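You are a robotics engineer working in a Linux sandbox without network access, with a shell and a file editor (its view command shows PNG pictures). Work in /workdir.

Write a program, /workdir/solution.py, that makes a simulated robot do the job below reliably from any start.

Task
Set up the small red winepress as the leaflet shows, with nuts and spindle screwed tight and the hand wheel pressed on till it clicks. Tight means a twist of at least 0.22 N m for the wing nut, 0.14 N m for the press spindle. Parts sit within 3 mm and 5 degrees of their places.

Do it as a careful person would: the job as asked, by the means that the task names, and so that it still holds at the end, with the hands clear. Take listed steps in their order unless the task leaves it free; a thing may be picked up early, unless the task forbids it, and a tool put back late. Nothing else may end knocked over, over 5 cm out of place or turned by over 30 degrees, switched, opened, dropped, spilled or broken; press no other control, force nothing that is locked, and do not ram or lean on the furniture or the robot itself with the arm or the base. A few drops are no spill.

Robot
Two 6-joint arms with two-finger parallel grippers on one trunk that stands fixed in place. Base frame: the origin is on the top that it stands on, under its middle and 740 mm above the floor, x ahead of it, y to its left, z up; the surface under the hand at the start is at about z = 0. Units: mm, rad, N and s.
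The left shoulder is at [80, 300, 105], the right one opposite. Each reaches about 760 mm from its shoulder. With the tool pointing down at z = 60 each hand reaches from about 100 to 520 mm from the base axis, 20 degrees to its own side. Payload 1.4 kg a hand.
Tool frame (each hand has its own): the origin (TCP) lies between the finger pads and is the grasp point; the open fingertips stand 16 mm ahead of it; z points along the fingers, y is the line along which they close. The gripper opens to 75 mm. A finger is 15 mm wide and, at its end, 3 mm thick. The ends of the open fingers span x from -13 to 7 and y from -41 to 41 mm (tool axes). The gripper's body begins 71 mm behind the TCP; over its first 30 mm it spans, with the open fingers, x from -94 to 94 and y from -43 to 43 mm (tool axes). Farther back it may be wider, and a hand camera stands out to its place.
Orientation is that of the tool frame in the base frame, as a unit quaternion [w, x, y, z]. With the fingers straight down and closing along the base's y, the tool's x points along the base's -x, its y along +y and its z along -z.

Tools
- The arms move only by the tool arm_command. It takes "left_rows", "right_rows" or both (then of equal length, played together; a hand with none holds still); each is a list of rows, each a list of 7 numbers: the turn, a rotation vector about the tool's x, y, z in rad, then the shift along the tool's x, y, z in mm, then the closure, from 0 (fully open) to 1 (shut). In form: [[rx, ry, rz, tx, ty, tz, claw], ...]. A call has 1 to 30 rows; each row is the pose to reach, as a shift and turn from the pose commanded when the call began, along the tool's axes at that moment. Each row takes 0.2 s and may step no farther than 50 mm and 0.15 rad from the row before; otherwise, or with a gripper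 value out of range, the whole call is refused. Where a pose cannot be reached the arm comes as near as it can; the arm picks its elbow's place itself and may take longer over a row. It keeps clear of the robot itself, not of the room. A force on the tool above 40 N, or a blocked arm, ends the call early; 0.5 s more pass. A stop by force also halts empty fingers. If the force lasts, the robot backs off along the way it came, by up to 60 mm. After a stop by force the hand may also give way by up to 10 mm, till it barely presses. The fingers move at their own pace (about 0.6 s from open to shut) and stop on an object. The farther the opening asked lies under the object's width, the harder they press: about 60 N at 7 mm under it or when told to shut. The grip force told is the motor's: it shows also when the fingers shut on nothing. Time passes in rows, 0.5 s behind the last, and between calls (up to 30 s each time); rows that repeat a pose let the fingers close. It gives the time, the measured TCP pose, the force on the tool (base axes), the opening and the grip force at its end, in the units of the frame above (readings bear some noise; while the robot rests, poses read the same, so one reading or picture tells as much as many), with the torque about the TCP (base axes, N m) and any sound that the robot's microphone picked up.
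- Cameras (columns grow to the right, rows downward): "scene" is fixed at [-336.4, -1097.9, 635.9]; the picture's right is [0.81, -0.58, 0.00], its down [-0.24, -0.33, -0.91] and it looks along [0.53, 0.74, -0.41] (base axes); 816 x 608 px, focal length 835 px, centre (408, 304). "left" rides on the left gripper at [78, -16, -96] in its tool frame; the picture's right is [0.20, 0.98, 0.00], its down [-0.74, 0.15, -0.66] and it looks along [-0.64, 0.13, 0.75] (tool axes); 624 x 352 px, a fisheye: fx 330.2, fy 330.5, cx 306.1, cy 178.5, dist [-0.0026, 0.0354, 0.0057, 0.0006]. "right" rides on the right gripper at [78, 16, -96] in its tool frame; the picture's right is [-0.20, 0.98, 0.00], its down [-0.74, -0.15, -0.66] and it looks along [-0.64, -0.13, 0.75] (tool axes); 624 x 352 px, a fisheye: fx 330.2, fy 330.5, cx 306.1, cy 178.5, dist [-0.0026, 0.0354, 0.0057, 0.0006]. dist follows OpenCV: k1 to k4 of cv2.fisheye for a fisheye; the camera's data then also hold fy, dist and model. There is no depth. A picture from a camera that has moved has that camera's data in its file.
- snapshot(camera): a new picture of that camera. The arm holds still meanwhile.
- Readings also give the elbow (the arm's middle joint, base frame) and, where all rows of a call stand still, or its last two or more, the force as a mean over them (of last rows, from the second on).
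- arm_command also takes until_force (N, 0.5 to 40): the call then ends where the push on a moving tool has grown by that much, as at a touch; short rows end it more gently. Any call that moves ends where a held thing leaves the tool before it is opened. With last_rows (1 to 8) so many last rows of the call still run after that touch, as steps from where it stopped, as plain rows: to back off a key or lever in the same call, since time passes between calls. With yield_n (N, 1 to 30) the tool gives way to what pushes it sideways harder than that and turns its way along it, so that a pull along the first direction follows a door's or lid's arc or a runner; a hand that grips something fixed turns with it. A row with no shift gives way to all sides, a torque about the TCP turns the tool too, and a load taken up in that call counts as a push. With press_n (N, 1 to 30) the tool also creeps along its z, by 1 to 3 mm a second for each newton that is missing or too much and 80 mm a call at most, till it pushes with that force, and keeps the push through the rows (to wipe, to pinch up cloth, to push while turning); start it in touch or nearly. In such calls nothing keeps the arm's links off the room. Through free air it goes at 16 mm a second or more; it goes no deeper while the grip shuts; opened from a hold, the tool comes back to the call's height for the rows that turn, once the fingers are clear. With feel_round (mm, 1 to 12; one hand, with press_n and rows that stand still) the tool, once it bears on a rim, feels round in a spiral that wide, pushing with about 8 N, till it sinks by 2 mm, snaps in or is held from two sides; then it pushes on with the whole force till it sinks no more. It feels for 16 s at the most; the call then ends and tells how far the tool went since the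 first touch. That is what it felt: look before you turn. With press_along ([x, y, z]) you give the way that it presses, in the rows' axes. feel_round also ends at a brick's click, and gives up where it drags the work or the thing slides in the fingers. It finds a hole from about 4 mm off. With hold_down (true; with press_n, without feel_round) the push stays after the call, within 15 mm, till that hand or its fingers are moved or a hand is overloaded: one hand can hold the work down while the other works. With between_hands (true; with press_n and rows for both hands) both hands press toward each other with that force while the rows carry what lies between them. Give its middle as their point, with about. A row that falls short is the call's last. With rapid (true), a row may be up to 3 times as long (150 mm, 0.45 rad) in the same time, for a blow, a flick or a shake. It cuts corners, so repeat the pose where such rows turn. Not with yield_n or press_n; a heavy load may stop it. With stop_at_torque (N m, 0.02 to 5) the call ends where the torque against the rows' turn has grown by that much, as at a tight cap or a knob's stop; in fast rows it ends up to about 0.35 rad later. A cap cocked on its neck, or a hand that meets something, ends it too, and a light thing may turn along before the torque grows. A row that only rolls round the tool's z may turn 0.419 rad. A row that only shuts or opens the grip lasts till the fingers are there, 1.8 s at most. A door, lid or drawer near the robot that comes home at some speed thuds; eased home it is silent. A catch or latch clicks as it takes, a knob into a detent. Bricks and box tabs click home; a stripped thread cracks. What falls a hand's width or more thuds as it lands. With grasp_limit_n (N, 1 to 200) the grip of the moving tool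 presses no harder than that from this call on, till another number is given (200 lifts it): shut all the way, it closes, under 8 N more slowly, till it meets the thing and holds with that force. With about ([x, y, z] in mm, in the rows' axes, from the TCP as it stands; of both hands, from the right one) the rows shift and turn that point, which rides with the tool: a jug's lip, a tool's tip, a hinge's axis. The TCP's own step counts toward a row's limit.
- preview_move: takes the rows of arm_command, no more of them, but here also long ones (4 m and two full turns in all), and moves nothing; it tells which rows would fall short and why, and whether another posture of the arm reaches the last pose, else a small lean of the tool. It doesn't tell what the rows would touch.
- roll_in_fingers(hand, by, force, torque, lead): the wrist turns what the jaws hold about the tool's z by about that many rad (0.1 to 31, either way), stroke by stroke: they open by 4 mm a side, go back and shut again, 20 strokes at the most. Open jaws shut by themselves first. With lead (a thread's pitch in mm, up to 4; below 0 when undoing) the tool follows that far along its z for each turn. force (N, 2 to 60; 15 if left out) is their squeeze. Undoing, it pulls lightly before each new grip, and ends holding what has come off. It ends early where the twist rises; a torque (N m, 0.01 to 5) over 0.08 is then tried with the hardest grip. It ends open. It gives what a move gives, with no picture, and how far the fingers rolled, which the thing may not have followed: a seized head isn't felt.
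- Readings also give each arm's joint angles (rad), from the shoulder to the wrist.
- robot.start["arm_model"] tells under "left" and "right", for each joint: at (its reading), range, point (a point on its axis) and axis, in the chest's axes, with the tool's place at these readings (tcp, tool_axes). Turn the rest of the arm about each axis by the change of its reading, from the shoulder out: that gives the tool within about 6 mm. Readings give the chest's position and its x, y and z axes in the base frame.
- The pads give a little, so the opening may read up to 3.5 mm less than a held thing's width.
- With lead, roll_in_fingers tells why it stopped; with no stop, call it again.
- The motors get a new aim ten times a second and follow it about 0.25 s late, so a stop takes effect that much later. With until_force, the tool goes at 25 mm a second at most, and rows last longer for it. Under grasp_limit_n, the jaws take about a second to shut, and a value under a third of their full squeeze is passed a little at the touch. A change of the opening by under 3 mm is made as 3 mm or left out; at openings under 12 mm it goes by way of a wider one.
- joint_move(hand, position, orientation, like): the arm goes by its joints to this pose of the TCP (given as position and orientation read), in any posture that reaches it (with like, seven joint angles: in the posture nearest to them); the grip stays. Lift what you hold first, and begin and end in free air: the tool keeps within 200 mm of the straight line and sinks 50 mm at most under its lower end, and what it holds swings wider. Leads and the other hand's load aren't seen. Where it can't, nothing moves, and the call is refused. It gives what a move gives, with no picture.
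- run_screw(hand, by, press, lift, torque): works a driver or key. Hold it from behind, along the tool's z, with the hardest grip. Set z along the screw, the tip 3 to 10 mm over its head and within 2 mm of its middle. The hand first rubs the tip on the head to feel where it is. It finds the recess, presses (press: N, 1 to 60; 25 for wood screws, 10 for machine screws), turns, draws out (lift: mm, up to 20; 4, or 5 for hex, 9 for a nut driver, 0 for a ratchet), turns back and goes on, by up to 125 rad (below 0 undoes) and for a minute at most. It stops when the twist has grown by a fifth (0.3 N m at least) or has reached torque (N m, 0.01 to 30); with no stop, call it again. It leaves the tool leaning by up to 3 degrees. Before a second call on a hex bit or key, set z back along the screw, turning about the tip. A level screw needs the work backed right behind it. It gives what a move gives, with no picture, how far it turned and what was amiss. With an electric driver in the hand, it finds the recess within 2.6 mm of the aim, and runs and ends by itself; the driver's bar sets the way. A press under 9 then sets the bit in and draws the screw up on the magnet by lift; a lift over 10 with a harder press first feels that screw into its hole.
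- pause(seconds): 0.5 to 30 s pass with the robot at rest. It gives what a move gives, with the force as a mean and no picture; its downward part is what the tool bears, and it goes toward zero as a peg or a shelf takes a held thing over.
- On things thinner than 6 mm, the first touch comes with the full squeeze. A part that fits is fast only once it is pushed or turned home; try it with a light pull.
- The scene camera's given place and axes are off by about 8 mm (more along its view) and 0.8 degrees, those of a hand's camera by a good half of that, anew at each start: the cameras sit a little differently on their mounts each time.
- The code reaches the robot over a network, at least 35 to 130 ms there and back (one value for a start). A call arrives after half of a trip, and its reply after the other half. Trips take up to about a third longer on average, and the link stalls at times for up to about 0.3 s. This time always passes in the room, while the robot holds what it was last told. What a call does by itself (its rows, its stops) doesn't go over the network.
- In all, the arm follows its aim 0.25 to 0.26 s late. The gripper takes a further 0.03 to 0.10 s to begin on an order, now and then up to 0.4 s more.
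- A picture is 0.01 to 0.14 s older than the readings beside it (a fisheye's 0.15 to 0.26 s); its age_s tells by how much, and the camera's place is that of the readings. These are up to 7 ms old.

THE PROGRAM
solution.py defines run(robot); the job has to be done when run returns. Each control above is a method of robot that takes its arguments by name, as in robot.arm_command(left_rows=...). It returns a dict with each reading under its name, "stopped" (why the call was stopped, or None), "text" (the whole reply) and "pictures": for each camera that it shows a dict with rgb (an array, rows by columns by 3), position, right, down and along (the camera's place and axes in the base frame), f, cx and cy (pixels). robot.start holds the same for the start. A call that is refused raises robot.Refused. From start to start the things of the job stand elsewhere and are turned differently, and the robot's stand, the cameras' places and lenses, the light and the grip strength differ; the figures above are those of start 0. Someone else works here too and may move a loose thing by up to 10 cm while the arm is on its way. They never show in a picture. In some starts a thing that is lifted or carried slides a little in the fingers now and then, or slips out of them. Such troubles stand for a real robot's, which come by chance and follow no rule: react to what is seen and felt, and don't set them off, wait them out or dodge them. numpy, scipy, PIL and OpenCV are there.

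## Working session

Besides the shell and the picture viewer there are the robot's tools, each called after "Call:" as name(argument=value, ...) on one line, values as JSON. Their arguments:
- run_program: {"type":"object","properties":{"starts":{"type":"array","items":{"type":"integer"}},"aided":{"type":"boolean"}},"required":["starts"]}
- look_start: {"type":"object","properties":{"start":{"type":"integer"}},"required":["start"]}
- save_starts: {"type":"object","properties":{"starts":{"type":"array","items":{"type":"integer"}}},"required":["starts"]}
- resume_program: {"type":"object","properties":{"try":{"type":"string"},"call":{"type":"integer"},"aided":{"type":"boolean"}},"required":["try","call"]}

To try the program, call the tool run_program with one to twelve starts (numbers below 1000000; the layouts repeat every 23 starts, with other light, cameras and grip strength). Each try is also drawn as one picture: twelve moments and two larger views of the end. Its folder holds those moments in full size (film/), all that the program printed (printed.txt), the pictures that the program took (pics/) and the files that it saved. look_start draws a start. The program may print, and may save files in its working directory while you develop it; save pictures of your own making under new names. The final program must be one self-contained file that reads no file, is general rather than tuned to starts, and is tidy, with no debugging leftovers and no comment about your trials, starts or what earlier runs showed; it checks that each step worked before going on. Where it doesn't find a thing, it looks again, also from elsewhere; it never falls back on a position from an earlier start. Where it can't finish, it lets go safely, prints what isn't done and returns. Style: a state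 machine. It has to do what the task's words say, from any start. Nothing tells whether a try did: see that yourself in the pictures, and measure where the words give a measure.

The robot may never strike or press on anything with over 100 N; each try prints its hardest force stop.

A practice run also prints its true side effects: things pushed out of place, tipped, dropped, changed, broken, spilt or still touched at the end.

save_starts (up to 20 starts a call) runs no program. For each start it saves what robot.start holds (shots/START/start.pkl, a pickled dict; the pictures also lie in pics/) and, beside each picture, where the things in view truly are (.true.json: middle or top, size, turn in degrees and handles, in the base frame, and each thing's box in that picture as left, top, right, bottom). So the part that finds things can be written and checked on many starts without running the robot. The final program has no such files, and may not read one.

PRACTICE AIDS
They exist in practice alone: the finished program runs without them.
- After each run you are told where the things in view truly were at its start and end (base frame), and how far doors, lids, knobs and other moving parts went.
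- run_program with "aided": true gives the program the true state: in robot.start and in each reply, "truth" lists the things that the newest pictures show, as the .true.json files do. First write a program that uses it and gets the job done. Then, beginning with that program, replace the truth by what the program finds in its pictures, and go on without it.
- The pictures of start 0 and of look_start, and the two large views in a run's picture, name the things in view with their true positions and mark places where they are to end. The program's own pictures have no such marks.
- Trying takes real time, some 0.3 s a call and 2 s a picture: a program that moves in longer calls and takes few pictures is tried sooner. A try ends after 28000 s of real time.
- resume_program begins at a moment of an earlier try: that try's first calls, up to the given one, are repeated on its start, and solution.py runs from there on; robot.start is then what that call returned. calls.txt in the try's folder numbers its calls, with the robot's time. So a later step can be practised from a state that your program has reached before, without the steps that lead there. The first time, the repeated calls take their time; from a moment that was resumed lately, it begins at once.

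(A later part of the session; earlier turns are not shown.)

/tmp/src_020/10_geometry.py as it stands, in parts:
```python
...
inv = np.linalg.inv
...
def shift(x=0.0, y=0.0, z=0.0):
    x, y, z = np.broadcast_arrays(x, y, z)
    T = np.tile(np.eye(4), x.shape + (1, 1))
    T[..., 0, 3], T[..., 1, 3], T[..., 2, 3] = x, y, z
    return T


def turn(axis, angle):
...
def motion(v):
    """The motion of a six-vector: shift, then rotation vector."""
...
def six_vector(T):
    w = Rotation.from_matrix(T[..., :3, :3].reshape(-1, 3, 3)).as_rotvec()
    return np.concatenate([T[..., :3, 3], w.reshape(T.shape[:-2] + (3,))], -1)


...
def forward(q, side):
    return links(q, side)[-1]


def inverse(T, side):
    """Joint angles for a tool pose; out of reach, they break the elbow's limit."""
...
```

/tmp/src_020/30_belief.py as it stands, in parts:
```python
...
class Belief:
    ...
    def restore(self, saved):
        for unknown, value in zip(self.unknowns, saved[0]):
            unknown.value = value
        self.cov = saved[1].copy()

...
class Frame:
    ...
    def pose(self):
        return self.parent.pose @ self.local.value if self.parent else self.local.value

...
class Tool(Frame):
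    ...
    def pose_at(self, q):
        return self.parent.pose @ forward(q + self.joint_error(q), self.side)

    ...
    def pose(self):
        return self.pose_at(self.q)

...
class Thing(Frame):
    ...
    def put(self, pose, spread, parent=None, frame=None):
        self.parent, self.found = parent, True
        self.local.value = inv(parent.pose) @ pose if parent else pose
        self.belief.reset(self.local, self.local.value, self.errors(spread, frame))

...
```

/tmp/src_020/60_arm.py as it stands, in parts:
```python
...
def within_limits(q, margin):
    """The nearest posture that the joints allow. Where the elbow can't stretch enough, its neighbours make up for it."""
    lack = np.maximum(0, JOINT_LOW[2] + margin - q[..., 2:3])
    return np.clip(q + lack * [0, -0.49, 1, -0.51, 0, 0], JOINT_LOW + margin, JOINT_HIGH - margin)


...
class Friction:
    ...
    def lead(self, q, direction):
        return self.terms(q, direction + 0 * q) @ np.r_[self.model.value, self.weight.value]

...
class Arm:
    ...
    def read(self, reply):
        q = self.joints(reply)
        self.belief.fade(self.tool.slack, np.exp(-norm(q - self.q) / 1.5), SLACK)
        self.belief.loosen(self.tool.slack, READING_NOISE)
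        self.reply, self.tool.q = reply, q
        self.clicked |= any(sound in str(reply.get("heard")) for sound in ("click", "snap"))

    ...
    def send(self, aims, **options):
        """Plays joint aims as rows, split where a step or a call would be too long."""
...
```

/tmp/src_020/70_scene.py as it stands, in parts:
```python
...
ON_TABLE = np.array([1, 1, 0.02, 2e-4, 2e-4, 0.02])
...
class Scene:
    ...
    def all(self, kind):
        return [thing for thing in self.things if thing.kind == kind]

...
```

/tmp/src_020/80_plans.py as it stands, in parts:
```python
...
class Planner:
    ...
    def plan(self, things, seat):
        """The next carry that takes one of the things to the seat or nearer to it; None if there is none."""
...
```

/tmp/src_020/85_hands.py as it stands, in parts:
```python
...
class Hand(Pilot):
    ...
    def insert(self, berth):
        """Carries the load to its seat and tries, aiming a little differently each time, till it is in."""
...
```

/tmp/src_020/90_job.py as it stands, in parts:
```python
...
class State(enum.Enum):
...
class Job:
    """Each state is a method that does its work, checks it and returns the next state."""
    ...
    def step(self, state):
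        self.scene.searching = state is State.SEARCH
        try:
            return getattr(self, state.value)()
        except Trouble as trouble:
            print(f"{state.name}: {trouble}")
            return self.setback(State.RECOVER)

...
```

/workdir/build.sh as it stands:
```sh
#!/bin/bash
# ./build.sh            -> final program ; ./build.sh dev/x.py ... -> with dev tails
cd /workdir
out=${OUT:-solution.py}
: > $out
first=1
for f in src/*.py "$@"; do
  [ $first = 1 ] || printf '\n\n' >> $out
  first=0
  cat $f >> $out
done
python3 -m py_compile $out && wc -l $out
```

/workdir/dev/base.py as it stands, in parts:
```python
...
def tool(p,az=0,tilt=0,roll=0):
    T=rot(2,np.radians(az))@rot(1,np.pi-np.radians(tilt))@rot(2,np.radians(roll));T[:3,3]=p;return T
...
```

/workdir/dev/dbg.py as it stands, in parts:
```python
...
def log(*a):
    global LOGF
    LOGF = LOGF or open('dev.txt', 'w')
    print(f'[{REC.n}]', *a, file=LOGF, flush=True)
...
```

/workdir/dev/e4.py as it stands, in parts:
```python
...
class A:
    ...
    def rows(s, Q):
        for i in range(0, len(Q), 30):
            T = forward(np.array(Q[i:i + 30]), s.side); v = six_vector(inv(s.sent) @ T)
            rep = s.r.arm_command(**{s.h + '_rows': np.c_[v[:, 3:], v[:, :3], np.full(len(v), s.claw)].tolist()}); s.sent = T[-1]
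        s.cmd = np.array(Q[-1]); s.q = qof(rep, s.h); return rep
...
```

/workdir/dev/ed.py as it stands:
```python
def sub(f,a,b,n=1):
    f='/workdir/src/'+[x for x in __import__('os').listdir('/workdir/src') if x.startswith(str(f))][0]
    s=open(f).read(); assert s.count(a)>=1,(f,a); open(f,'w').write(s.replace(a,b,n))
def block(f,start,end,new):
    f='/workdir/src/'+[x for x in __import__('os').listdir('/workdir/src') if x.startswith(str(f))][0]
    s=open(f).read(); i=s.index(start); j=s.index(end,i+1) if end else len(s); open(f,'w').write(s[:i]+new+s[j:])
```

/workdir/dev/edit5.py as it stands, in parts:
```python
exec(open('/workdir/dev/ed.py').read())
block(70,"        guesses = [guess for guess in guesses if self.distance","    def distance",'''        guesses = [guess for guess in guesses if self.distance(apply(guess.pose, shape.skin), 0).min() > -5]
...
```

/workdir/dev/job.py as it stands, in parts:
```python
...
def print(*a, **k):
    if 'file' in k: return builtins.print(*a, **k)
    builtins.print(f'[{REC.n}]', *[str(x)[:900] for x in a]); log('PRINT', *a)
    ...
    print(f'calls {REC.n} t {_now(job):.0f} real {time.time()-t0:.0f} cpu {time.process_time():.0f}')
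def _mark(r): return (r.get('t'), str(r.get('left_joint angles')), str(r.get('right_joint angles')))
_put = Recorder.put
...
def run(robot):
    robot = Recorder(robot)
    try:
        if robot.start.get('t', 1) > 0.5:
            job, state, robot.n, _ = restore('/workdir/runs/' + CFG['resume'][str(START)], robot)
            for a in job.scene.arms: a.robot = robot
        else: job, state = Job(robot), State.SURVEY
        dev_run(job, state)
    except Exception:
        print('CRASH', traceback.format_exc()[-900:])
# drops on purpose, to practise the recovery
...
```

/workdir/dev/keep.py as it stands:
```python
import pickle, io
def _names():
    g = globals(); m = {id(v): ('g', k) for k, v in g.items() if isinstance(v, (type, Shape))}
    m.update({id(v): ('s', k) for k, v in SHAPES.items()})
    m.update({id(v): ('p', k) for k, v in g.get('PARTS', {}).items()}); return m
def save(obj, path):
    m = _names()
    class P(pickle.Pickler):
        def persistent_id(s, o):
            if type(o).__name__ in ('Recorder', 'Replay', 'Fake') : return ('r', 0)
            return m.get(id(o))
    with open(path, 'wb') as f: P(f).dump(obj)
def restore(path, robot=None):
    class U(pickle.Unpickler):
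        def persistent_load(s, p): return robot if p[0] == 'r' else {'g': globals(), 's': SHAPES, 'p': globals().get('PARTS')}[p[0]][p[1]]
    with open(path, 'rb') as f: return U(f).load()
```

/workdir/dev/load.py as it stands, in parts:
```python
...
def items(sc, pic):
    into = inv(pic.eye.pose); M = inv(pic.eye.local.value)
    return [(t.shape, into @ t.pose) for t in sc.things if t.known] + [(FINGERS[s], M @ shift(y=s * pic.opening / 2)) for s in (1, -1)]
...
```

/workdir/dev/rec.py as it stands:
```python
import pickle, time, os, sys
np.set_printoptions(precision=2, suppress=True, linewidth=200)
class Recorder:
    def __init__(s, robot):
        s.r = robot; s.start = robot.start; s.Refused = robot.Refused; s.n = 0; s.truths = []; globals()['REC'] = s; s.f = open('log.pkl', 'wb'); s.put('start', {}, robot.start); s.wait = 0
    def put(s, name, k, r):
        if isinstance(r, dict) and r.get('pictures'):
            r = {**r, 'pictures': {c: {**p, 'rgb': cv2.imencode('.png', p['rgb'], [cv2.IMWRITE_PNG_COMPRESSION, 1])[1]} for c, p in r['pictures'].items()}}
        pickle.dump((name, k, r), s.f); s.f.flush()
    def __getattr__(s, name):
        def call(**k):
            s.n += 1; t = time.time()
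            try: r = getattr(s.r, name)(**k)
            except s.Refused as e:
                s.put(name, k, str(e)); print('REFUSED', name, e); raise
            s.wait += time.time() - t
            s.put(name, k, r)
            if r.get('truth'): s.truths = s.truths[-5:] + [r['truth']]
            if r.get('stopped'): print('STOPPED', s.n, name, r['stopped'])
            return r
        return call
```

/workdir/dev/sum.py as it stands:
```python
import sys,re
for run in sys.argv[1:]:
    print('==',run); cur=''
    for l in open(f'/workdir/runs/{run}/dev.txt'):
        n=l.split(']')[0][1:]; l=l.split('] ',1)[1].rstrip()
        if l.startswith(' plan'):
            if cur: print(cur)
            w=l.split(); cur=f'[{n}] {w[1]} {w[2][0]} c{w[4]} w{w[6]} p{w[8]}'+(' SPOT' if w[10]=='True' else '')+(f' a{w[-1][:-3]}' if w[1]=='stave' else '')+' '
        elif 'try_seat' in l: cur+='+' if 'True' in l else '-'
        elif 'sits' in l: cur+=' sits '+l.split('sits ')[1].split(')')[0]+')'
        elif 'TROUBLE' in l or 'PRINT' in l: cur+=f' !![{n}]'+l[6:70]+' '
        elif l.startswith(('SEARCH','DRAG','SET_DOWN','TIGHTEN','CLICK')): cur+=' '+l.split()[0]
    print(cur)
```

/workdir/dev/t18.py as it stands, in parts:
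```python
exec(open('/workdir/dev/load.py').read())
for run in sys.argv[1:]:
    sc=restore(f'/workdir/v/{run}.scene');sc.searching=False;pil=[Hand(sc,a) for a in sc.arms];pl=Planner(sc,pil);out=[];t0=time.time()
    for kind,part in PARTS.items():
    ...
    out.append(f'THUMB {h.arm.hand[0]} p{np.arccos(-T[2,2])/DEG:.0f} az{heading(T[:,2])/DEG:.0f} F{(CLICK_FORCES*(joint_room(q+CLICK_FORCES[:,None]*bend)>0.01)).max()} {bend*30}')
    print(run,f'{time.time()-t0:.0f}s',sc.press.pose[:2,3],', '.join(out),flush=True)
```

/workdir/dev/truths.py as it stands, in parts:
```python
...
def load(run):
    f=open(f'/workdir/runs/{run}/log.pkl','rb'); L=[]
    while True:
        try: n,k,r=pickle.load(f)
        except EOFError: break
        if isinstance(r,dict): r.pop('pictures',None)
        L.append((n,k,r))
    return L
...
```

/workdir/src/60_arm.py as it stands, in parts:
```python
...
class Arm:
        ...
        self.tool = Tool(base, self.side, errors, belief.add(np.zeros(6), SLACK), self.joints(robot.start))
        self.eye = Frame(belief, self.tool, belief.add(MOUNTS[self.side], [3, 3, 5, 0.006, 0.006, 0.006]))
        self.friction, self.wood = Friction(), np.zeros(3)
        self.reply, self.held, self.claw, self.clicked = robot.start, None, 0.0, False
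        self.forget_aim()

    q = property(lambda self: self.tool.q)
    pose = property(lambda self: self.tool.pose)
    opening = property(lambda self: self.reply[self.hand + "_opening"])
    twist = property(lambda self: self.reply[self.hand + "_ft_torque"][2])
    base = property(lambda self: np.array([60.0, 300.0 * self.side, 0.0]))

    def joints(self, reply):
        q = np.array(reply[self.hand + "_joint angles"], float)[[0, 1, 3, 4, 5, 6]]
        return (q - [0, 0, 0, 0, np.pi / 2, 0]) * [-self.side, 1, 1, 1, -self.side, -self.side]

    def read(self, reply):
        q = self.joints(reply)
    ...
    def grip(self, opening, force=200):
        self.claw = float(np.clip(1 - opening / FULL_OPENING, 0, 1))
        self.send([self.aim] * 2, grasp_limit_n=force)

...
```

```bash
cd /workdir && cat > /tmp/e7.py <<'EOF'
exec(open('/workdir/dev/ed.py').read())
sub(60,"self.send([self.aim] * 2, grasp_limit_n=force)","self.send(np.tile(self.aim, (2, 1)), grasp_limit_n=force)")
EOF
python3 /tmp/e7.py; cat > dev/fake.py <<'EOF'
# smoke test: an ideal robot and blind trust instead of pictures.  fake.py RUN [seed] [chaos]
exec(open('/workdir/dev/load.py').read())
run=sys.argv[1];rng=np.random.default_rng(int(sys.argv[2]) if len(sys.argv)>2 else 0);chaos=float(sys.argv[3]) if len(sys.argv)>3 else 0
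class Fake:
    class Refused(Exception): pass
    n=0;rows=0;twist=0;strokes=0
    def reply(s,arm,q,opening,stopped=None):
        s.n+=1;j=q*[-arm.side,1,1,1,-arm.side,-arm.side]+[0,0,0,0,np.pi/2,0]
        return {arm.hand+'_joint angles':np.insert(j,2,0).tolist(),arm.hand+'_opening':opening,arm.hand+'_ft_torque':[0,0,s.twist],'stopped':stopped,'heard':'click' if state is State.CLICK else None}
    def arm_command(s,**k):
        arm=next(a for a in job.scene.arms if a.hand+'_rows' in k);rows=np.array(k[arm.hand+'_rows']);s.rows+=len(rows)
        assert len(rows)<=30 and np.isfinite(rows).all()
        aim=inverse(forward(arm.aim,arm.side)@motion(rows[-1,[3,4,5,0,1,2]]),arm.side)
        q=aim-arm.friction.lead(aim,arm.direction);opening=75*(1-rows[-1,6]);stopped=None
        if state is State.CLICK and opening<40 and arm.tool.pose_at(q)[2,3]<job.thing.pose[2,3]+15: q=arm.q
        if opening==0:
            if state in (State.GRIP_THREAD,State.RUN_DOWN,State.TIGHTEN): opening=arm.opening if arm.opening<40 and state is not State.GRIP_THREAD else s.width()
            elif arm.held: opening=arm.opening
            elif state is State.FETCH: opening=job.plan.hold.width
        s.twist=0
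        if state in (State.RUN_DOWN,State.TIGHTEN) and job.screwing.strokes>2: s.twist=0.4
        if rng.random()<chaos and state is not State.SURVEY:
            stopped='chaos';q=(q+arm.q)/2
            if arm.held and rng.random()<.5: opening=0;arm.held.was=s.last_pose.get(arm.held)
        return s.reply(arm,q,opening,stopped)
    last_pose={}
    def width(s):
        w=job.screwing;return w.thread.pinches[int(np.argmin([abs(six_vector(inv(w.axis@turn(2,w.bearing)@g)@w.arm.pose)[:3]).sum() for g in w.grips]))].width
    def joint_move(s,hand,position,orientation):
        arm=next(a for a in job.scene.arms if a.hand==hand);return s.reply(arm,within_limits(arm.aim,0.02),arm.opening)
R=Fake();sc=restore(f'/workdir/v/{run}.scene',R)
for a in sc.arms: a.robot=R
_S=Scene;Scene=lambda r:sc;job=Job(R);Scene=_S
def examine(s,arm,thing,doubt,frame=None,instead=None):
    if rng.random()<chaos*3: return 0.2
    if instead is not None: thing.local.value=thing.local.value@inv(thing.pose)@instead
    if thing.parent is None: R.last_pose[thing]=thing.pose
    return 1.0
Scene.examine=examine
def locate(s,thing,top,rests,least):
    thing.found=False
    if rng.random()<0.7: thing.put(R.last_pose.get(thing,shift(250,-400)@rests[0][0]),ON_TABLE)
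Scene.locate=locate
import types
Arm.still_picture=lambda s:types.SimpleNamespace(eye=types.SimpleNamespace(pose=s.eye.pose))
TopView=lambda *a:None
state=State.CHOOSE;t0=time.time();log=[]
while state is not State.DONE:
    if state is State.CHOOSE: log.append('|'+(job.kind or '')[:2])
    elif state not in (State.FETCH,State.INSERT,State.CHECK,State.ADVANCE): log.append(state.name[:4].lower())
    state=job.step(state)
print(' '.join(log));print(run,'left',[k for k,v in job.todo.items() if v],'calls',R.n,'rows',R.rows,f'{time.time()-t0:.0f}s')
EOF
export OMP_NUM_THREADS=1 OPENBLAS_NUM_THREADS=1; (timeout 570 python3 dev/fake.py 019_start11 > /tmp/a.txt 2>&1 & timeout 570 python3 dev/fake.py 015_start2 1 0.01 > /tmp/b.txt 2>&1; wait); tail -n 30 /tmp/a.txt /tmp/b.txt
```

```text
==> /tmp/a.txt <==
| |be |ri |pa |st |st set_ |st |st |st |st |st |st |st |ho |pl |yo grip run_ grip run_ grip run_ tigh grip tigh |nu grip run_ grip run_ grip run_ tigh grip tigh |nu grip run_ grip run_ grip run_ tigh grip tigh |sp clic |wh revi fini
019_start11 left [] calls 382 rows 3526 48s

==> /tmp/b.txt <==
INSERT: the right arm stopped short: chaos
FETCH: the left arm stopped short: chaos
INSERT: the right arm stopped short: chaos
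SEARCH: the right arm stopped short: chaos
SEARCH: the left arm stopped short: chaos
| |be |ri reco |pa |st reco |st |st |st |st |st |st |st |st |ho |pl |yo reco grip run_ grip run_ grip run_ tigh grip tigh |nu set_ sear |nu set_ sear |nu set_ sear reco |nu sear |nu set_ sear |nu set_ sear |nu set_ sear |nu set_ sear |nu set_ sear reco |nu sear |nu set_ fini
015_start2 left ['nut', 'spindle', 'wheel'] calls 509 rows 4960 80s
```

```bash
cd /workdir && sed -i "s/    if thing.parent is None: R.last_pose\[thing\]=thing.pose/    if thing.parent is None: R.last_pose[thing]=thing.pose\n    elif thing is arm.held and job.plan.spot is not None: R.last_pose[thing]=job.plan.spot/" dev/fake.py; rm -rf runs/020_*/log.pkl; sed -i "s/traceback.format_exc()\[-900:\]/traceback.format_exc()[-500:]/" dev/job.py; ./build.sh dev/rec.py dev/keep.py dev/dbg.py dev/job.py; rm -rf /tmp/src_021; cp -r src /tmp/src_021
```

```text
2805 solution.py
```

Call:
run_program(starts=[2,4,5,6,8,10,11,12,14,15,16,17], aided=true)

```text
start 2: the program ran to its end; ended at 2686 s after 1091 calls; force stops 0; side effects: none; picture: runs/021_start2/film.png
truly, at the start (base frame, mm): juice beaker middle [490.0, 313.0, 20.0], turned -6.0 degrees; stave ring middle [395.0, 537.0, 11.0], turned -90.0 degrees; oak stave middle [214.0, 676.0, 51.0], turned -93.0 degrees; oak stave middle [211.0, 633.0, 51.0], turned -93.0 degrees; oak stave middle [209.0, 590.0, 51.0], turned -93.0 degrees; oak stave middle [207.0, 547.0, 51.0], turned -93.0 degrees; oak stave middle [272.0, 673.0, 51.0], turned -93.0 degrees; oak stave middle [269.0, 630.0, 51.0], turned -93.0 degrees; oak stave middle [267.0, 587.0, 51.0], turned -93.0 degrees; oak stave middle [265.0, 544.0, 51.0], turned -93.0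 degrees; basket hoop middle [632.0, 621.0, 9.0], turned 3.0 degrees; pomace parcel middle [579.0, -34.0, 18.0], turned 17.0 degrees; oak plunger middle [493.0, 121.0, 33.0], turned 167.0 degrees; press yoke middle [354.0, 420.0, 7.0], turned 16.0 degrees; wing nut middle [478.0, -177.0, 9.0], turned -36.0 degrees; wing nut middle [258.0, 33.0, 9.0], turned -124.0 degrees
truly, at the end (base frame, mm): juice beaker middle [263.0, 149.0, 27.0], turned -141.0 degrees; stave ring middle [353.0, 240.0, 67.0], turned 135.0 degrees; oak stave middle [352.0, 287.0, 101.0], turned -90.0 degrees; oak stave middle [400.0, 240.0, 101.0], turned 179.0 degrees; oak stave middle [352.0, 193.0, 101.0], turned -90.0 degrees; oak stave middle [319.0, 207.0, 101.0], turned -135.0 degrees; oak stave middle [386.0, 206.0, 101.0], turned -45.0 degrees; oak stave middle [305.0, 240.0, 101.0], turned 180.0 degrees; oak stave middle [319.0, 274.0, 101.0], turned -45.0 degrees; oak stave middle [386.0, 274.0, 101.0], turned -135.0 degrees; basket hoop middle [352.0, 239.0, 141.0], turned 0.0 degrees; pomace parcel middle [355.0, 242.0, 79.0], turned 40.0 degrees; oak plunger middle [351.0, 239.0, 130.0], turned 143.0 degrees; press yoke middle [353.0, 241.0, 173.0], turned -90.0 degrees; wing nut middle [353.0, 330.0, 191.0], turned 42.0 degrees; wing nut middle [353.0, 150.0, 191.0], turned 150.0 degrees
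[618] STOPPED 618 arm_command stopped in row 5 (left hand): the torque grew by the amount asked; the commanded pose is now the measured one
[894] STOPPED 894 arm_command stopped in row 13 (left hand): the torque grew by the amount asked; the commanded pose is now the measured one
[1045] STOPPED 1045 arm_command stopped in row 3 (left hand): the torque grew by the amount asked; the commanded pose is now the measured one
[1091] left []
[1091] calls 1091 t 2686 real 4197 cpu 267

start 4: the program ran to its end; ended at 3088 s after 1184 calls; force stops 0; side effects: none; picture: runs/021_start4/film.png
truly, at the start (base frame, mm): juice beaker middle [208.0, -297.0, 20.0], turned -111.0 degrees; stave ring middle [434.0, 180.0, 11.0], turned -93.0 degrees; oak stave middle [255.0, 305.0, 51.0], turned -86.0 degrees; oak stave middle [258.0, 262.0, 51.0], turned -86.0 degrees; oak stave middle [261.0, 219.0, 51.0], turned -86.0 degrees; oak stave middle [264.0, 176.0, 51.0], turned -86.0 degrees; oak stave middle [313.0, 309.0, 51.0], turned -86.0 degrees; oak stave middle [316.0, 266.0, 51.0], turned -86.0 degrees; oak stave middle [319.0, 223.0, 51.0], turned -86.0 degrees; oak stave middle [322.0, 180.0, 51.0], turned -86.0 degrees; basket hoop middle [475.0, 326.0, 9.0], turned -102.0 degrees; pomace parcel middle [561.0, -417.0, 18.0], turned -44.0 degrees; oak plunger middle [451.0, -490.0, 33.0], turned -145.0 degrees; press yoke middle [331.0, 70.0, 7.0], turned -177.0 degrees; wing nut middle [449.0, -214.0, 9.0], turned 142.0 degrees; wing nut middle [435.0, -152.0, 9.0], turned 65.0 degrees
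truly, at the end (base frame, mm): juice beaker middle [212.0, -200.0, 27.0], turned -141.0 degrees; stave ring middle [303.0, -110.0, 67.0], turned -180.0 degrees; oak stave middle [269.0, -77.0, 101.0], turned 135.0 degrees; oak stave middle [302.0, -63.0, 101.0], turned -90.0 degrees; oak stave middle [303.0, -157.0, 101.0], turned -90.0 degrees; oak stave middle [336.0, -77.0, 101.0], turned -135.0 degrees; oak stave middle [270.0, -144.0, 101.0], turned -135.0 degrees; oak stave middle [255.0, -111.0, 101.0], turned -180.0 degrees; oak stave middle [336.0, -144.0, 101.0], turned 136.0 degrees; oak stave middle [350.0, -110.0, 101.0], turned 0.0 degrees; basket hoop middle [303.0, -109.0, 141.0], turned -180.0 degrees; pomace parcel middle [303.0, -109.0, 79.0], turned 7.0 degrees; oak plunger middle [302.0, -111.0, 130.0], turned -76.0 degrees; press yoke middle [303.0, -111.0, 173.0], turned -90.0 degrees; wing nut middle [303.0, -200.0, 191.0], turned 83.0 degrees; wing nut middle [303.0, -20.0, 191.0], turned 0.0 degrees
[312] INSERT: the stave doesn't go into its seat
[677] STOPPED 677 arm_command stopped in row 11 (right hand): the torque grew by the amount asked; the commanded pose is now the measured one
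[1021] STOPPED 1021 arm_command stopped in row 14 (right hand): the torque grew by the amount asked; the commanded pose is now the measured one
[1138] STOPPED 1138 arm_command stopped in row 5 (right hand): the torque grew by the amount asked; the commanded pose is now the measured one
[1184] left []
[1184] calls 1184 t 3088 real 4640 cpu 290

start 5: the program ran to its end; ended at 2142 s after 820 calls; force stops 0; side effects: none; picture: runs/021_start5/film.png
truly, at the start (base frame, mm): juice beaker middle [193.0, -380.0, 20.0], turned 11.0 degrees; stave ring middle [473.0, 86.0, 11.0], turned -88.0 degrees; oak stave middle [201.0, 243.0, 51.0], turned -51.0 degrees; oak stave middle [228.0, 210.0, 51.0], turned -51.0 degrees; oak stave middle [255.0, 177.0, 51.0], turned -51.0 degrees; oak stave middle [282.0, 143.0, 51.0], turned -51.0 degrees; oak stave middle [245.0, 280.0, 51.0], turned -51.0 degrees; oak stave middle [273.0, 247.0, 51.0], turned -51.0 degrees; oak stave middle [300.0, 213.0, 51.0], turned -51.0 degrees; oak stave middle [327.0, 180.0, 51.0], turned -51.0 degrees; basket hoop middle [535.0, 266.0, 9.0], turned -121.0 degrees; pomace parcel middle [222.0, -521.0, 18.0], turned 19.0 degrees; oak plunger middle [387.0, -351.0, 33.0], turned -113.0 degrees; press yoke middle [218.0, -1.0, 7.0], turned 177.0 degrees; wing nut middle [462.0, -515.0, 9.0], turned -81.0 degrees; wing nut middle [644.0, -467.0, 9.0], turned -131.0 degrees
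truly, at the end (base frame, mm): juice beaker middle [263.0, -250.0, 27.0], turned 4.0 degrees; stave ring middle [353.0, -161.0, 67.0], turned -134.0 degrees; oak stave middle [353.0, -113.0, 101.0], turned -90.0 degrees; oak stave middle [400.0, -160.0, 101.0], turned 1.0 degrees; oak stave middle [386.0, -127.0, 101.0], turned -135.0 degrees; oak stave middle [334.0, 91.0, 51.0], turned -37.0 degrees; oak stave middle [319.0, -127.0, 101.0], turned -45.0 degrees; oak stave middle [306.0, -161.0, 101.0], turned 1.0 degrees; oak stave middle [354.0, -208.0, 101.0], turned -90.0 degrees; oak stave middle [387.0, -194.0, 101.0], turned -45.0 degrees; basket hoop middle [535.0, 266.0, 9.0], turned -121.0 degrees; pomace parcel middle [353.0, -159.0, 79.0], turned 136.0 degrees; oak plunger middle [387.0, -351.0, 33.0], turned -113.0 degrees; press yoke middle [218.0, -1.0, 7.0], turned 177.0 degrees; wing nut middle [462.0, -515.0, 9.0], turned -81.0 degrees; wing nut middle [644.0, -467.0, 9.0], turned -131.0 degrees
[713] INSERT: the stave doesn't go into its seat
[719] INSERT: the left arm is held back
[819] The stave is out of reach.
[820] left ['stave', 'hoop', 'plunger', 'yoke', 'nut', 'spindle', 'wheel']
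[820] calls 820 t 2142 real 3252 cpu 241

start 6: the simulator could not run this start; take another

start 8: the program ran to its end; ended at 2590 s after 1030 calls; force stops 0; side effects: none; picture: runs/021_start8/film.png
truly, at the start (base frame, mm): juice beaker middle [496.0, -135.0, 20.0], turned -30.0 degrees; stave ring middle [483.0, 177.0, 11.0], turned -84.0 degrees; oak stave middle [307.0, 291.0, 51.0], turned -87.0 degrees; oak stave middle [310.0, 248.0, 51.0], turned -87.0 degrees; oak stave middle [312.0, 205.0, 51.0], turned -87.0 degrees; oak stave middle [315.0, 162.0, 51.0], turned -87.0 degrees; oak stave middle [365.0, 294.0, 51.0], turned -87.0 degrees; oak stave middle [368.0, 252.0, 51.0], turned -87.0 degrees; oak stave middle [370.0, 209.0, 51.0], turned -87.0 degrees; oak stave middle [373.0, 166.0, 51.0], turned -87.0 degrees; basket hoop middle [502.0, 332.0, 9.0], turned -26.0 degrees; pomace parcel middle [477.0, -460.0, 18.0], turned -140.0 degrees; oak plunger middle [581.0, -444.0, 33.0], turned 9.0 degrees; press yoke middle [376.0, 47.0, 7.0], turned -172.0 degrees; wing nut middle [235.0, -348.0, 9.0], turned -49.0 degrees; wing nut middle [316.0, -283.0, 9.0], turned 33.0 degrees
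truly, at the end (base frame, mm): juice beaker middle [263.0, -198.0, 27.0], turned 25.0 degrees; stave ring middle [353.0, -110.0, 67.0], turned -179.0 degrees; oak stave middle [320.0, -144.0, 101.0], turned -134.0 degrees; oak stave middle [319.0, -77.0, 101.0], turned -44.0 degrees; oak stave middle [353.0, -158.0, 101.0], turned -89.0 degrees; oak stave middle [386.0, -76.0, 101.0], turned -134.0 degrees; oak stave middle [306.0, -111.0, 101.0], turned -179.0 degrees; oak stave middle [352.0, -63.0, 101.0], turned -89.0 degrees; oak stave middle [387.0, -143.0, 101.0], turned 136.0 degrees; oak stave middle [400.0, -110.0, 101.0], turned 1.0 degrees; basket hoop middle [354.0, -111.0, 141.0], turned -89.0 degrees; pomace parcel middle [353.0, -108.0, 79.0], turned -33.0 degrees; oak plunger middle [353.0, -110.0, 130.0], turned 57.0 degrees; wing nut middle [353.0, -200.0, 191.0], turned 89.0 degrees; wing nut middle [353.0, -20.0, 191.0], turned 113.0 degrees; press spindle middle [352.0, -111.0, 203.0], turned 122.0 degrees
[350] INSERT: the left arm is held back
[366] STOPPED 366 arm_command stopped in row 7 (left hand): the held thing left the tool; the commanded pose is now the measured one
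[366] INSERT: the left arm stopped short: stopped in row 7 (left hand): the held thing left the tool; the commanded pose is now the measured one
[375] CHECK: the stave is 11.7 mm beside its seat, -3.7 mm above it and leans by 8 degrees
[381] FETCH: the left arm is held back
[673] STOPPED 673 arm_command stopped in row 9 (right hand): the torque grew by the amount asked; the commanded pose is now the measured one
[865] STOPPED 865 arm_command stopped in row 8 (right hand): the torque grew by the amount asked; the commanded pose is now the measured one
[979] STOPPED 979 arm_command stopped in row 4 (right hand): the torque grew by the amount asked; the commanded pose is now the measured one
[1030] left []
[1030] calls 1030 t 2590 real 4284 cpu 269

start 10: the program ran to its end; ended at 3813 s after 1366 calls; force stops 0; side effects: none; picture: runs/021_start10/film.png
truly, at the start (base frame, mm): juice beaker middle [195.0, -371.0, 20.0], turned 115.0 degrees; stave ring middle [458.0, 171.0, 11.0], turned -81.0 degrees; oak stave middle [214.0, 306.0, 51.0], turned -119.0 degrees; oak stave middle [193.0, 268.0, 51.0], turned -119.0 degrees; oak stave middle [172.0, 230.0, 51.0], turned -119.0 degrees; oak stave middle [152.0, 193.0, 51.0], turned -119.0 degrees; oak stave middle [265.0, 277.0, 51.0], turned -119.0 degrees; oak stave middle [244.0, 240.0, 51.0], turned -119.0 degrees; oak stave middle [223.0, 202.0, 51.0], turned -119.0 degrees; oak stave middle [202.0, 165.0, 51.0], turned -119.0 degrees; basket hoop middle [603.0, 296.0, 9.0], turned 95.0 degrees; pomace parcel middle [578.0, -373.0, 18.0], turned 51.0 degrees; oak plunger middle [397.0, -303.0, 33.0], turned -40.0 degrees; press yoke middle [350.0, 50.0, 7.0], turned -178.0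 degrees; wing nut middle [479.0, -418.0, 9.0], turned 151.0 degrees; wing nut middle [478.0, -116.0, 9.0], turned -173.0 degrees
truly, at the end (base frame, mm): juice beaker middle [262.0, -199.0, 27.0], turned -109.0 degrees; stave ring middle [352.0, -110.0, 67.0], turned -135.0 degrees; oak stave middle [318.0, -77.0, 101.0], turned -45.0 degrees; oak stave middle [304.0, -111.0, 101.0], turned -180.0 degrees; oak stave middle [399.0, -111.0, 101.0], turned 180.0 degrees; oak stave middle [352.0, -63.0, 101.0], turned 90.0 degrees; oak stave middle [319.0, -144.0, 101.0], turned -135.0 degrees; oak stave middle [352.0, -157.0, 101.0], turned -90.0 degrees; oak stave middle [385.0, -77.0, 101.0], turned -135.0 degrees; basket hoop middle [352.0, -109.0, 141.0], turned 45.0 degrees; pomace parcel middle [353.0, -110.0, 79.0], turned 93.0 degrees; oak plunger middle [350.0, -112.0, 130.0], turned 19.0 degrees; press yoke middle [352.0, -109.0, 173.0], turned 90.0 degrees; wing nut middle [352.0, -200.0, 191.0], turned 70.0 degrees; wing nut middle [352.0, -20.0, 191.0], turned 105.0 degrees; press spindle middle [352.0, -109.0, 214.0], turned 65.0 degrees
[341] STOPPED 341 arm_command stopped in row 8 (left hand): the held thing left the tool; the commanded pose is now the measured one
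[341] INSERT: the left arm stopped short: stopped in row 8 (left hand): the held thing left the tool; the commanded pose is now the measured one
[617] STOPPED 617 arm_command stopped in row 10 (right hand): the torque grew by the amount asked; the commanded pose is now the measured one
[811] STOPPED 811 arm_command stopped in row 12 (left hand): the torque grew by the amount asked; the commanded pose is now the measured one
[913] INSERT: the right arm is held back
[1006] INSERT: the spindle doesn't go into its seat
[1007] SET_DOWN: there is no place to lay the spindle down
[1099] INSERT: the right arm is held back
[1099] SET_DOWN: there is no place to lay the spindle down
[1192] INSERT: the spindle doesn't go into its seat
[1193] SET_DOWN: there is no place to lay the spindle down
[1266] INSERT: the right arm is held back
[1266] SET_DOWN: there is no place to lay the spindle down
[1359] INSERT: the spindle doesn't go into its seat
[1361] STOPPED 1361 arm_command stopped in row 8 (right hand): the held thing left the tool; the commanded pose is now the measured one
[1361] FINISH: the right arm stopped short: stopped in row 8 (right hand): the held thing left the tool; the commanded pose is now the measured one
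[1366] left ['spindle', 'wheel']
[1366] calls 1366 t 3813 real 6974 cpu 302

start 11: the simulator could not run this start; take another

start 12: the program ran to its end; ended at 2573 s after 986 calls; force stops 0; side effects: none; picture: runs/021_start12/film.png
truly, at the start (base frame, mm): juice beaker middle [276.0, -358.0, 20.0], turned 33.0 degrees; stave ring middle [477.0, 191.0, 11.0], turned -84.0 degrees; oak stave middle [287.0, 279.0, 51.0], turned -82.0 degrees; oak stave middle [294.0, 237.0, 51.0], turned -82.0 degrees; oak stave middle [300.0, 194.0, 51.0], turned -82.0 degrees; oak stave middle [306.0, 152.0, 51.0], turned -82.0 degrees; oak stave middle [345.0, 288.0, 51.0], turned -82.0 degrees; oak stave middle [351.0, 245.0, 51.0], turned -82.0 degrees; oak stave middle [357.0, 203.0, 51.0], turned -82.0 degrees; oak stave middle [363.0, 160.0, 51.0], turned -82.0 degrees; basket hoop middle [505.0, 346.0, 9.0], turned -84.0 degrees; pomace parcel middle [229.0, -457.0, 18.0], turned 131.0 degrees; oak plunger middle [388.0, -310.0, 33.0], turned -90.0 degrees; press yoke middle [396.0, 74.0, 7.0], turned 11.0 degrees; wing nut middle [484.0, -377.0, 9.0], turned -68.0 degrees; wing nut middle [540.0, -404.0, 9.0], turned 14.0 degrees
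truly, at the end (base frame, mm): juice beaker middle [263.0, -200.0, 27.0], turned 110.0 degrees; stave ring middle [353.0, -110.0, 67.0], turned 135.0 degrees; oak stave middle [319.0, -77.0, 101.0], turned -45.0 degrees; oak stave middle [353.0, -63.0, 101.0], turned -90.0 degrees; oak stave middle [352.0, -157.0, 101.0], turned -90.0 degrees; oak stave middle [400.0, -110.0, 101.0], turned 0.0 degrees; oak stave middle [386.0, -77.0, 101.0], turned -135.0 degrees; oak stave middle [305.0, -110.0, 101.0], turned 180.0 degrees; oak stave middle [319.0, -143.0, 101.0], turned -135.0 degrees; oak stave middle [386.0, -144.0, 101.0], turned -45.0 degrees; basket hoop middle [352.0, -111.0, 141.0], turned -135.0 degrees; pomace parcel middle [353.0, -109.0, 79.0], turned 162.0 degrees; oak plunger middle [351.0, -112.0, 130.0], turned -33.0 degrees; press yoke middle [353.0, -110.0, 173.0], turned -90.0 degrees; wing nut middle [353.0, -200.0, 191.0], turned 43.0 degrees; wing nut middle [353.0, -20.0, 191.0], turned 105.0 degrees
[555] STOPPED 555 arm_command stopped in row 17 (right hand): the torque grew by the amount asked; the commanded pose is now the measured one
[749] STOPPED 749 arm_command stopped in row 10 (left hand): the torque grew by the amount asked; the commanded pose is now the measured one
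[938] STOPPED 938 arm_command stopped in row 5 (right hand): the torque grew by the amount asked; the commanded pose is now the measured one
[986] left []
[986] calls 986 t 2573 real 4079 cpu 238

start 14: the simulator could not run this start; take another

start 15: the program ran to its end; ended at 3162 s after 1219 calls; force stops 0; side effects: none; picture: runs/021_start15/film.png
truly, at the start (base frame, mm): juice beaker middle [133.0, 114.0, 20.0], turned 43.0 degrees; stave ring middle [493.0, 540.0, 11.0], turned -111.0 degrees; oak stave middle [295.0, 633.0, 51.0], turned -89.0 degrees; oak stave middle [295.0, 590.0, 51.0], turned -89.0 degrees; oak stave middle [295.0, 547.0, 51.0], turned -89.0 degrees; oak stave middle [296.0, 504.0, 51.0], turned -89.0 degrees; oak stave middle [353.0, 634.0, 51.0], turned -89.0 degrees; oak stave middle [353.0, 591.0, 51.0], turned -89.0 degrees; oak stave middle [353.0, 548.0, 51.0], turned -89.0 degrees; oak stave middle [354.0, 505.0, 51.0], turned -89.0 degrees; basket hoop middle [513.0, 734.0, 9.0], turned -39.0 degrees; pomace parcel middle [172.0, -35.0, 18.0], turned 89.0 degrees; oak plunger middle [294.0, -77.0, 33.0], turned -172.0 degrees; press yoke middle [170.0, 525.0, 7.0], turned 130.0 degrees; wing nut middle [471.0, 138.0, 9.0], turned 138.0 degrees; wing nut middle [285.0, 18.0, 9.0], turned 167.0 degrees
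truly, at the end (base frame, mm): juice beaker middle [264.0, 150.0, 27.0], turned -38.0 degrees; stave ring middle [352.0, 240.0, 67.0], turned 134.0 degrees; oak stave middle [399.0, 239.0, 101.0], turned 179.0 degrees; oak stave middle [352.0, 193.0, 101.0], turned -91.0 degrees; oak stave middle [319.0, 207.0, 101.0], turned -136.0 degrees; oak stave middle [353.0, 287.0, 101.0], turned -91.0 degrees; oak stave middle [305.0, 240.0, 101.0], turned 179.0 degrees; oak stave middle [319.0, 273.0, 101.0], turned -46.0 degrees; oak stave middle [386.0, 273.0, 101.0], turned -136.0 degrees; oak stave middle [385.0, 206.0, 101.0], turned -46.0 degrees; basket hoop middle [352.0, 240.0, 141.0], turned -136.0 degrees; pomace parcel middle [353.0, 239.0, 79.0], turned 152.0 degrees; oak plunger middle [351.0, 240.0, 130.0], turned -120.0 degrees; press yoke middle [353.0, 240.0, 173.0], turned -90.0 degrees; wing nut middle [353.0, 150.0, 191.0], turned 69.0 degrees; wing nut middle [353.0, 330.0, 191.0], turned 97.0 degrees
[447] INSERT: the yoke doesn't go into its seat
[448] SET_DOWN: there is no place to lay the yoke down
[472] INSERT: the right arm is held back
[478] INSERT: the right arm is held back
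[736] STOPPED 736 arm_command stopped in row 5 (left hand): the torque grew by the amount asked; the commanded pose is now the measured one
[935] STOPPED 935 arm_command stopped in row 4 (left hand): the torque grew by the amount asked; the commanded pose is now the measured one
[962] SET_DOWN: the right arm stopped short: out of reach
[1149] STOPPED 1149 arm_command stopped in row 16 (left hand): the torque grew by the amount asked; the commanded pose is now the measured one
[1169] STOPPED 1169 arm_command stopped in row 6 (left hand): the held thing left the tool; the commanded pose is now the measured one
[1169] INSERT: the left arm stopped short: stopped in row 6 (left hand): the held thing left the tool; the commanded pose is now the measured one
[1219] left []
[1219] calls 1219 t 3162 real 4994 cpu 291

start 16: the program ran to its end; ended at 4358 s after 1768 calls; force stops 0; side effects: none; picture: runs/021_start16/film.png
truly, at the start (base frame, mm): juice beaker middle [329.0, -485.0, 20.0], turned -87.0 degrees; stave ring middle [541.0, 201.0, 11.0], turned 173.0 degrees; oak stave middle [200.0, 285.0, 51.0], turned -65.0 degrees; oak stave middle [218.0, 246.0, 51.0], turned -65.0 degrees; oak stave middle [236.0, 207.0, 51.0], turned -65.0 degrees; oak stave middle [254.0, 168.0, 51.0], turned -65.0 degrees; oak stave middle [253.0, 309.0, 51.0], turned -65.0 degrees; oak stave middle [271.0, 270.0, 51.0], turned -65.0 degrees; oak stave middle [289.0, 231.0, 51.0], turned -65.0 degrees; oak stave middle [307.0, 192.0, 51.0], turned -65.0 degrees; basket hoop middle [429.0, 361.0, 9.0], turned -68.0 degrees; pomace parcel middle [223.0, -400.0, 18.0], turned -9.0 degrees; oak plunger middle [229.0, -307.0, 33.0], turned -172.0 degrees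; press yoke middle [217.0, 85.0, 7.0], turned 6.0 degrees; wing nut middle [425.0, -209.0, 9.0], turned 65.0 degrees; wing nut middle [438.0, -492.0, 9.0], turned -27.0 degrees
truly, at the end (base frame, mm): juice beaker middle [212.0, -200.0, 27.0], turned 71.0 degrees; stave ring middle [303.0, -110.0, 67.0], turned 134.0 degrees; oak stave middle [303.0, -63.0, 101.0], turned -91.0 degrees; oak stave middle [255.0, -109.0, 101.0], turned 179.0 degrees; oak stave middle [336.0, -144.0, 101.0], turned -46.0 degrees; oak stave middle [350.0, -111.0, 101.0], turned -1.0 degrees; oak stave middle [269.0, -143.0, 101.0], turned -136.0 degrees; oak stave middle [302.0, -157.0, 101.0], turned -91.0 degrees; oak stave middle [337.0, -77.0, 101.0], turned -136.0 degrees; oak stave middle [270.0, -76.0, 101.0], turned -46.0 degrees; basket hoop middle [303.0, -109.0, 141.0], turned -136.0 degrees; pomace parcel middle [302.0, -109.0, 79.0], turned 93.0 degrees; oak plunger middle [302.0, -111.0, 130.0], turned -78.0 degrees; press yoke middle [303.0, -111.0, 173.0], turned 90.0 degrees; wing nut middle [303.0, -20.0, 191.0], turned 95.0 degrees; wing nut middle [303.0, -200.0, 191.0], turned 81.0 degrees
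[448] INSERT: the stave doesn't go into its seat
[1369] STOPPED 1369 arm_command stopped in row 10 (right hand): the torque grew by the amount asked; the commanded pose is now the measured one
[1552] STOPPED 1552 arm_command stopped in row 11 (right hand): the torque grew by the amount asked; the commanded pose is now the measured one
[1708] STOPPED 1708 arm_command stopped in row 3 (right hand): the torque grew by the amount asked; the commanded pose is now the measured one
[1768] left []
[1768] calls 1768 t 4358 real 5760 cpu 365

start 17: the program ran to its end; ended at 2482 s after 970 calls; force stops 0; side effects: none; picture: runs/021_start17/film.png
truly, at the start (base frame, mm): juice beaker middle [158.0, -212.0, 20.0], turned 173.0 degrees; stave ring middle [451.0, 184.0, 11.0], turned -66.0 degrees; oak stave middle [170.0, 267.0, 51.0], turned -55.0 degrees; oak stave middle [195.0, 231.0, 51.0], turned -55.0 degrees; oak stave middle [219.0, 196.0, 51.0], turned -55.0 degrees; oak stave middle [244.0, 161.0, 51.0], turned -55.0 degrees; oak stave middle [218.0, 300.0, 51.0], turned -55.0 degrees; oak stave middle [243.0, 264.0, 51.0], turned -55.0 degrees; oak stave middle [267.0, 229.0, 51.0], turned -55.0 degrees; oak stave middle [292.0, 194.0, 51.0], turned -55.0 degrees; basket hoop middle [501.0, 359.0, 9.0], turned -152.0 degrees; pomace parcel middle [232.0, -397.0, 18.0], turned 19.0 degrees; oak plunger middle [518.0, -508.0, 33.0], turned 80.0 degrees; press yoke middle [217.0, 58.0, 7.0], turned 3.0 degrees; wing nut middle [491.0, -126.0, 9.0], turned 159.0 degrees; wing nut middle [459.0, -375.0, 9.0], turned 60.0 degrees
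truly, at the end (base frame, mm): juice beaker middle [264.0, -199.0, 27.0], turned 76.0 degrees; stave ring middle [353.0, -110.0, 67.0], turned -90.0 degrees; oak stave middle [319.0, -143.0, 101.0], turned -135.0 degrees; oak stave middle [353.0, -63.0, 101.0], turned -90.0 degrees; oak stave middle [400.0, -110.0, 101.0], turned 0.0 degrees; oak stave middle [386.0, -77.0, 101.0], turned -135.0 degrees; oak stave middle [306.0, -110.0, 101.0], turned 180.0 degrees; oak stave middle [319.0, -76.0, 101.0], turned -45.0 degrees; oak stave middle [352.0, -157.0, 101.0], turned -90.0 degrees; oak stave middle [386.0, -144.0, 101.0], turned -45.0 degrees; basket hoop middle [354.0, -109.0, 141.0], turned 135.0 degrees; pomace parcel middle [353.0, -110.0, 79.0], turned 109.0 degrees; oak plunger middle [353.0, -109.0, 130.0], turned 138.0 degrees; press yoke middle [353.0, -111.0, 173.0], turned 90.0 degrees; wing nut middle [353.0, -20.0, 191.0], turned 94.0 degrees; wing nut middle [353.0, -200.0, 191.0], turned 83.0 degrees
[590] STOPPED 590 arm_command stopped in row 9 (right hand): the torque grew by the amount asked; the commanded pose is now the measured one
[786] STOPPED 786 arm_command stopped in row 11 (right hand): the torque grew by the amount asked; the commanded pose is now the measured one
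[918] STOPPED 918 arm_command stopped in row 3 (right hand): the torque grew by the amount asked; the commanded pose is now the measured one
[970] left []
[970] calls 970 t 2482 real 4200 cpu 243
```

```bash
cd /workdir; ls runs/021_start6 runs/021_start11 runs/021_start14 2>&1 | head -20; python3 dev/sum.py 021_start5 021_start10 021_start16 | sed 's/ sits ([^)]*)//g' | cut -c1-330
```

```text
runs/021_start11:
cfg.json
dev.txt
log.pkl
pics
printed.txt
solution.py

runs/021_start14:
cfg.json
dev.txt
log.pkl
pics
printed.txt
solution.py

runs/021_start6:
cfg.json
ck
dev.txt
== 021_start5
[46] beaker r c1.2 w53 p-15 ---+
[94] ring l c2.4 w18.6 p25 +
[120] parcel r c2.3 w58 p20 +
[144] stave r c1.9 w26 p45 a-135 +
[168] stave r c2.3 w12 p35 a180 +
[193] stave r c2.0 w12 p40 a135  SEARCH
[263] stave r c1.7 w12 p35 a135  SEARCH
[277] stave r c1.9 w12 p30 a135 +
[302] stave r c1.8 w12 p30 a90  SEARCH
[314] stave r c2.0 w12 p40 a90  SEARCH
[391] stave r c2.3 w12 p30 a90 +
[412] stave r c1.8 w12 p30 a-90 +
[435] stave r c2.0 w12 p35 a-45 +
[457] stave r c2.5 w12 p35 a0  SEARCH
[532] stave r c2.8 w12 p45 a0  SEARCH
[607] stave l c2.8 w12 p35 a0 ---------- !![713]INSERT: the stave doesn't go into its seat  !![719]INSERT: the left arm is held back  SET_DOWN
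[728] stave r c2.5 w12 p30 a0  SEARCH
[797] stave r c3.2 w12 p-10 a0 + DRAG !![819]The stave is out of reach.  !![820]left ['stave', 'hoop', 'plunger', 'yoke', 'nut', 'spindle', 'whe  !![820]calls 820 t 2142 real 3252 cpu 241 
== 021_start10
[46] beaker r c1.1 w53 p10 +
[67] ring l c2.2 w18.6 p20 +
[91] parcel r c2.4 w58 p25 +
[112] stave r c1.3 w26 p30 a-135 +
[135] stave r c3.7 w12 p55 a180 +
[159] stave l c0.8 w26 p15 SPOT a135  SET_DOWN
[178] stave r c1.5 w12 p30 a135 +
[199] stave r c4.4 w26 p50 a90 +
[219] stave r c4.3 w26 p50 a45 +
[243] stave l c4.1 w26 p45 a-90 +
[266] stave r c6.2 w26 p35 a0 +
[289] stave r c0.8 w26 p40 SPOT a-45  SET_DOWN
[308] stave r c1.7 w12 p25 a-45 +
[329] hoop l c3.2 w15 p30  !![341]STOPPED 341 arm_command stopped in row 8 (left hand): the held t  !![341]INSERT: the left arm stopped short: stopped in row 8 (left hand)  SEARCH
[351] hoop l c3.3 w15 p35 +
[375] plunger r c1.3 w27.8 p30 -+
[407] yoke l c2.8 w27.8 p40 +
[433] nut r c3.0 w37.6 p80 + !![617]STOPPED 617 arm_command stopped in row 10 (right hand): the torq  TIGHTEN
[628] nut r c9.7 w37.6 p100 + !![811]STOPPED 811 arm_command stopped in row 12 (left hand): the torqu  TIGHTEN
[819] spindle r c2.2 w29 p-50 -------- !![913]INSERT: the right arm is held back ---------- !![1006]INSERT: the spindle doesn't go into its seat  SET_DOWN !![1007]SET_DOWN: there is no place to lay the spindle down ---------- !![1099]INSERT: the right arm is held back  SET_DOWN !![1099]SET_DOWN: there is no place to lay the spin
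== 021_start16
[46] beaker r c1.6 w53 p10 -+
[79] ring l c2.2 w18.6 p20 +
[102] parcel r c2.3 w58 p10 +
[123] stave l c1.4 w12 p25 a-135 +
[148] stave r c2.0 w12 p40 a180  SEARCH
[211] stave r c2.1 w12 p40 a180 +
[233] stave r c1.9 w12 p35 a135 +
[257] stave r c2.2 w12 p45 a90  SEARCH
[270] stave r c2.5 w12 p50 a90  SEARCH
[282] stave l c3.0 w12 p50 a90  SEARCH
[350] stave l c3.3 w12 p55 a90 ---------- !![448]INSERT: the stave doesn't go into its seat  SET_DOWN
[457] stave r c3.6 w12 p55 a90  SEARCH
[528] stave l c3.9 w12 p70 a90 +
[553] stave l c1.6 w12 p30 a45  SEARCH
[621] stave l c1.9 w12 p30 a45 +
[645] stave l c1.3 w26 p25 a-45 ---+
[687] stave l c2.0 w12 p25 a0  SEARCH
[700] stave l c3.0 w12 p35 a0 +
[721] stave l c1.0 w26 p10 SPOT a-90  SEARCH
[744] stave l c6.1 w26 p35 a-90  SEARCH
[757] stave r c1.0 w26 p35 SPOT a-90  SEARCH
[821] stave r c1.1 w26 p40 SPOT a-90  SEARCH
[885] stave r c1.4 w26 p45 SPOT a-90  SEARCH
[956] stave l c1.3 w12 p0 SPOT a-90  SEARCH
[1018] stave l c1.4 w26 p-20 SPOT a-90  SEARCH
[1087] stave l c6.2 w26 p70 a-90 +
[1113] hoop l c3.2 w15 p25 +
[1137] plunger r c1.4 w27.8 p25 +
[1162] yoke r c2.5 w27.8 p30 +
[1182] nut r c2.7 w37.6 p80 -+ !![1369]STOPPED 1369 arm_command stopped in row 10 (right hand): the tor  TIGHTEN
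[1380] nut r c7.6 w37.6 p85 + !![1552]STOPPED 1552 arm_command stopped in row 11 (right hand): the tor  TIGHTEN TIGHTEN
[1575] spindle r c0.4 w29 p-70 SPOT  SET_DOWN SEARCH
[1601] spindle r c1.6 w29 p55 + !![1708]STOPPED 1708 arm_command stopped in row 3 (right hand): the torq  TIGHTEN
[1718] wheel r c2.0 w58 p30  SEARCH
[1731] wheel r c2.0 w58 p30 + CLICK !![1768]left []  !![1768]calls 1768 t 4358 real 5760 cpu 365 
```

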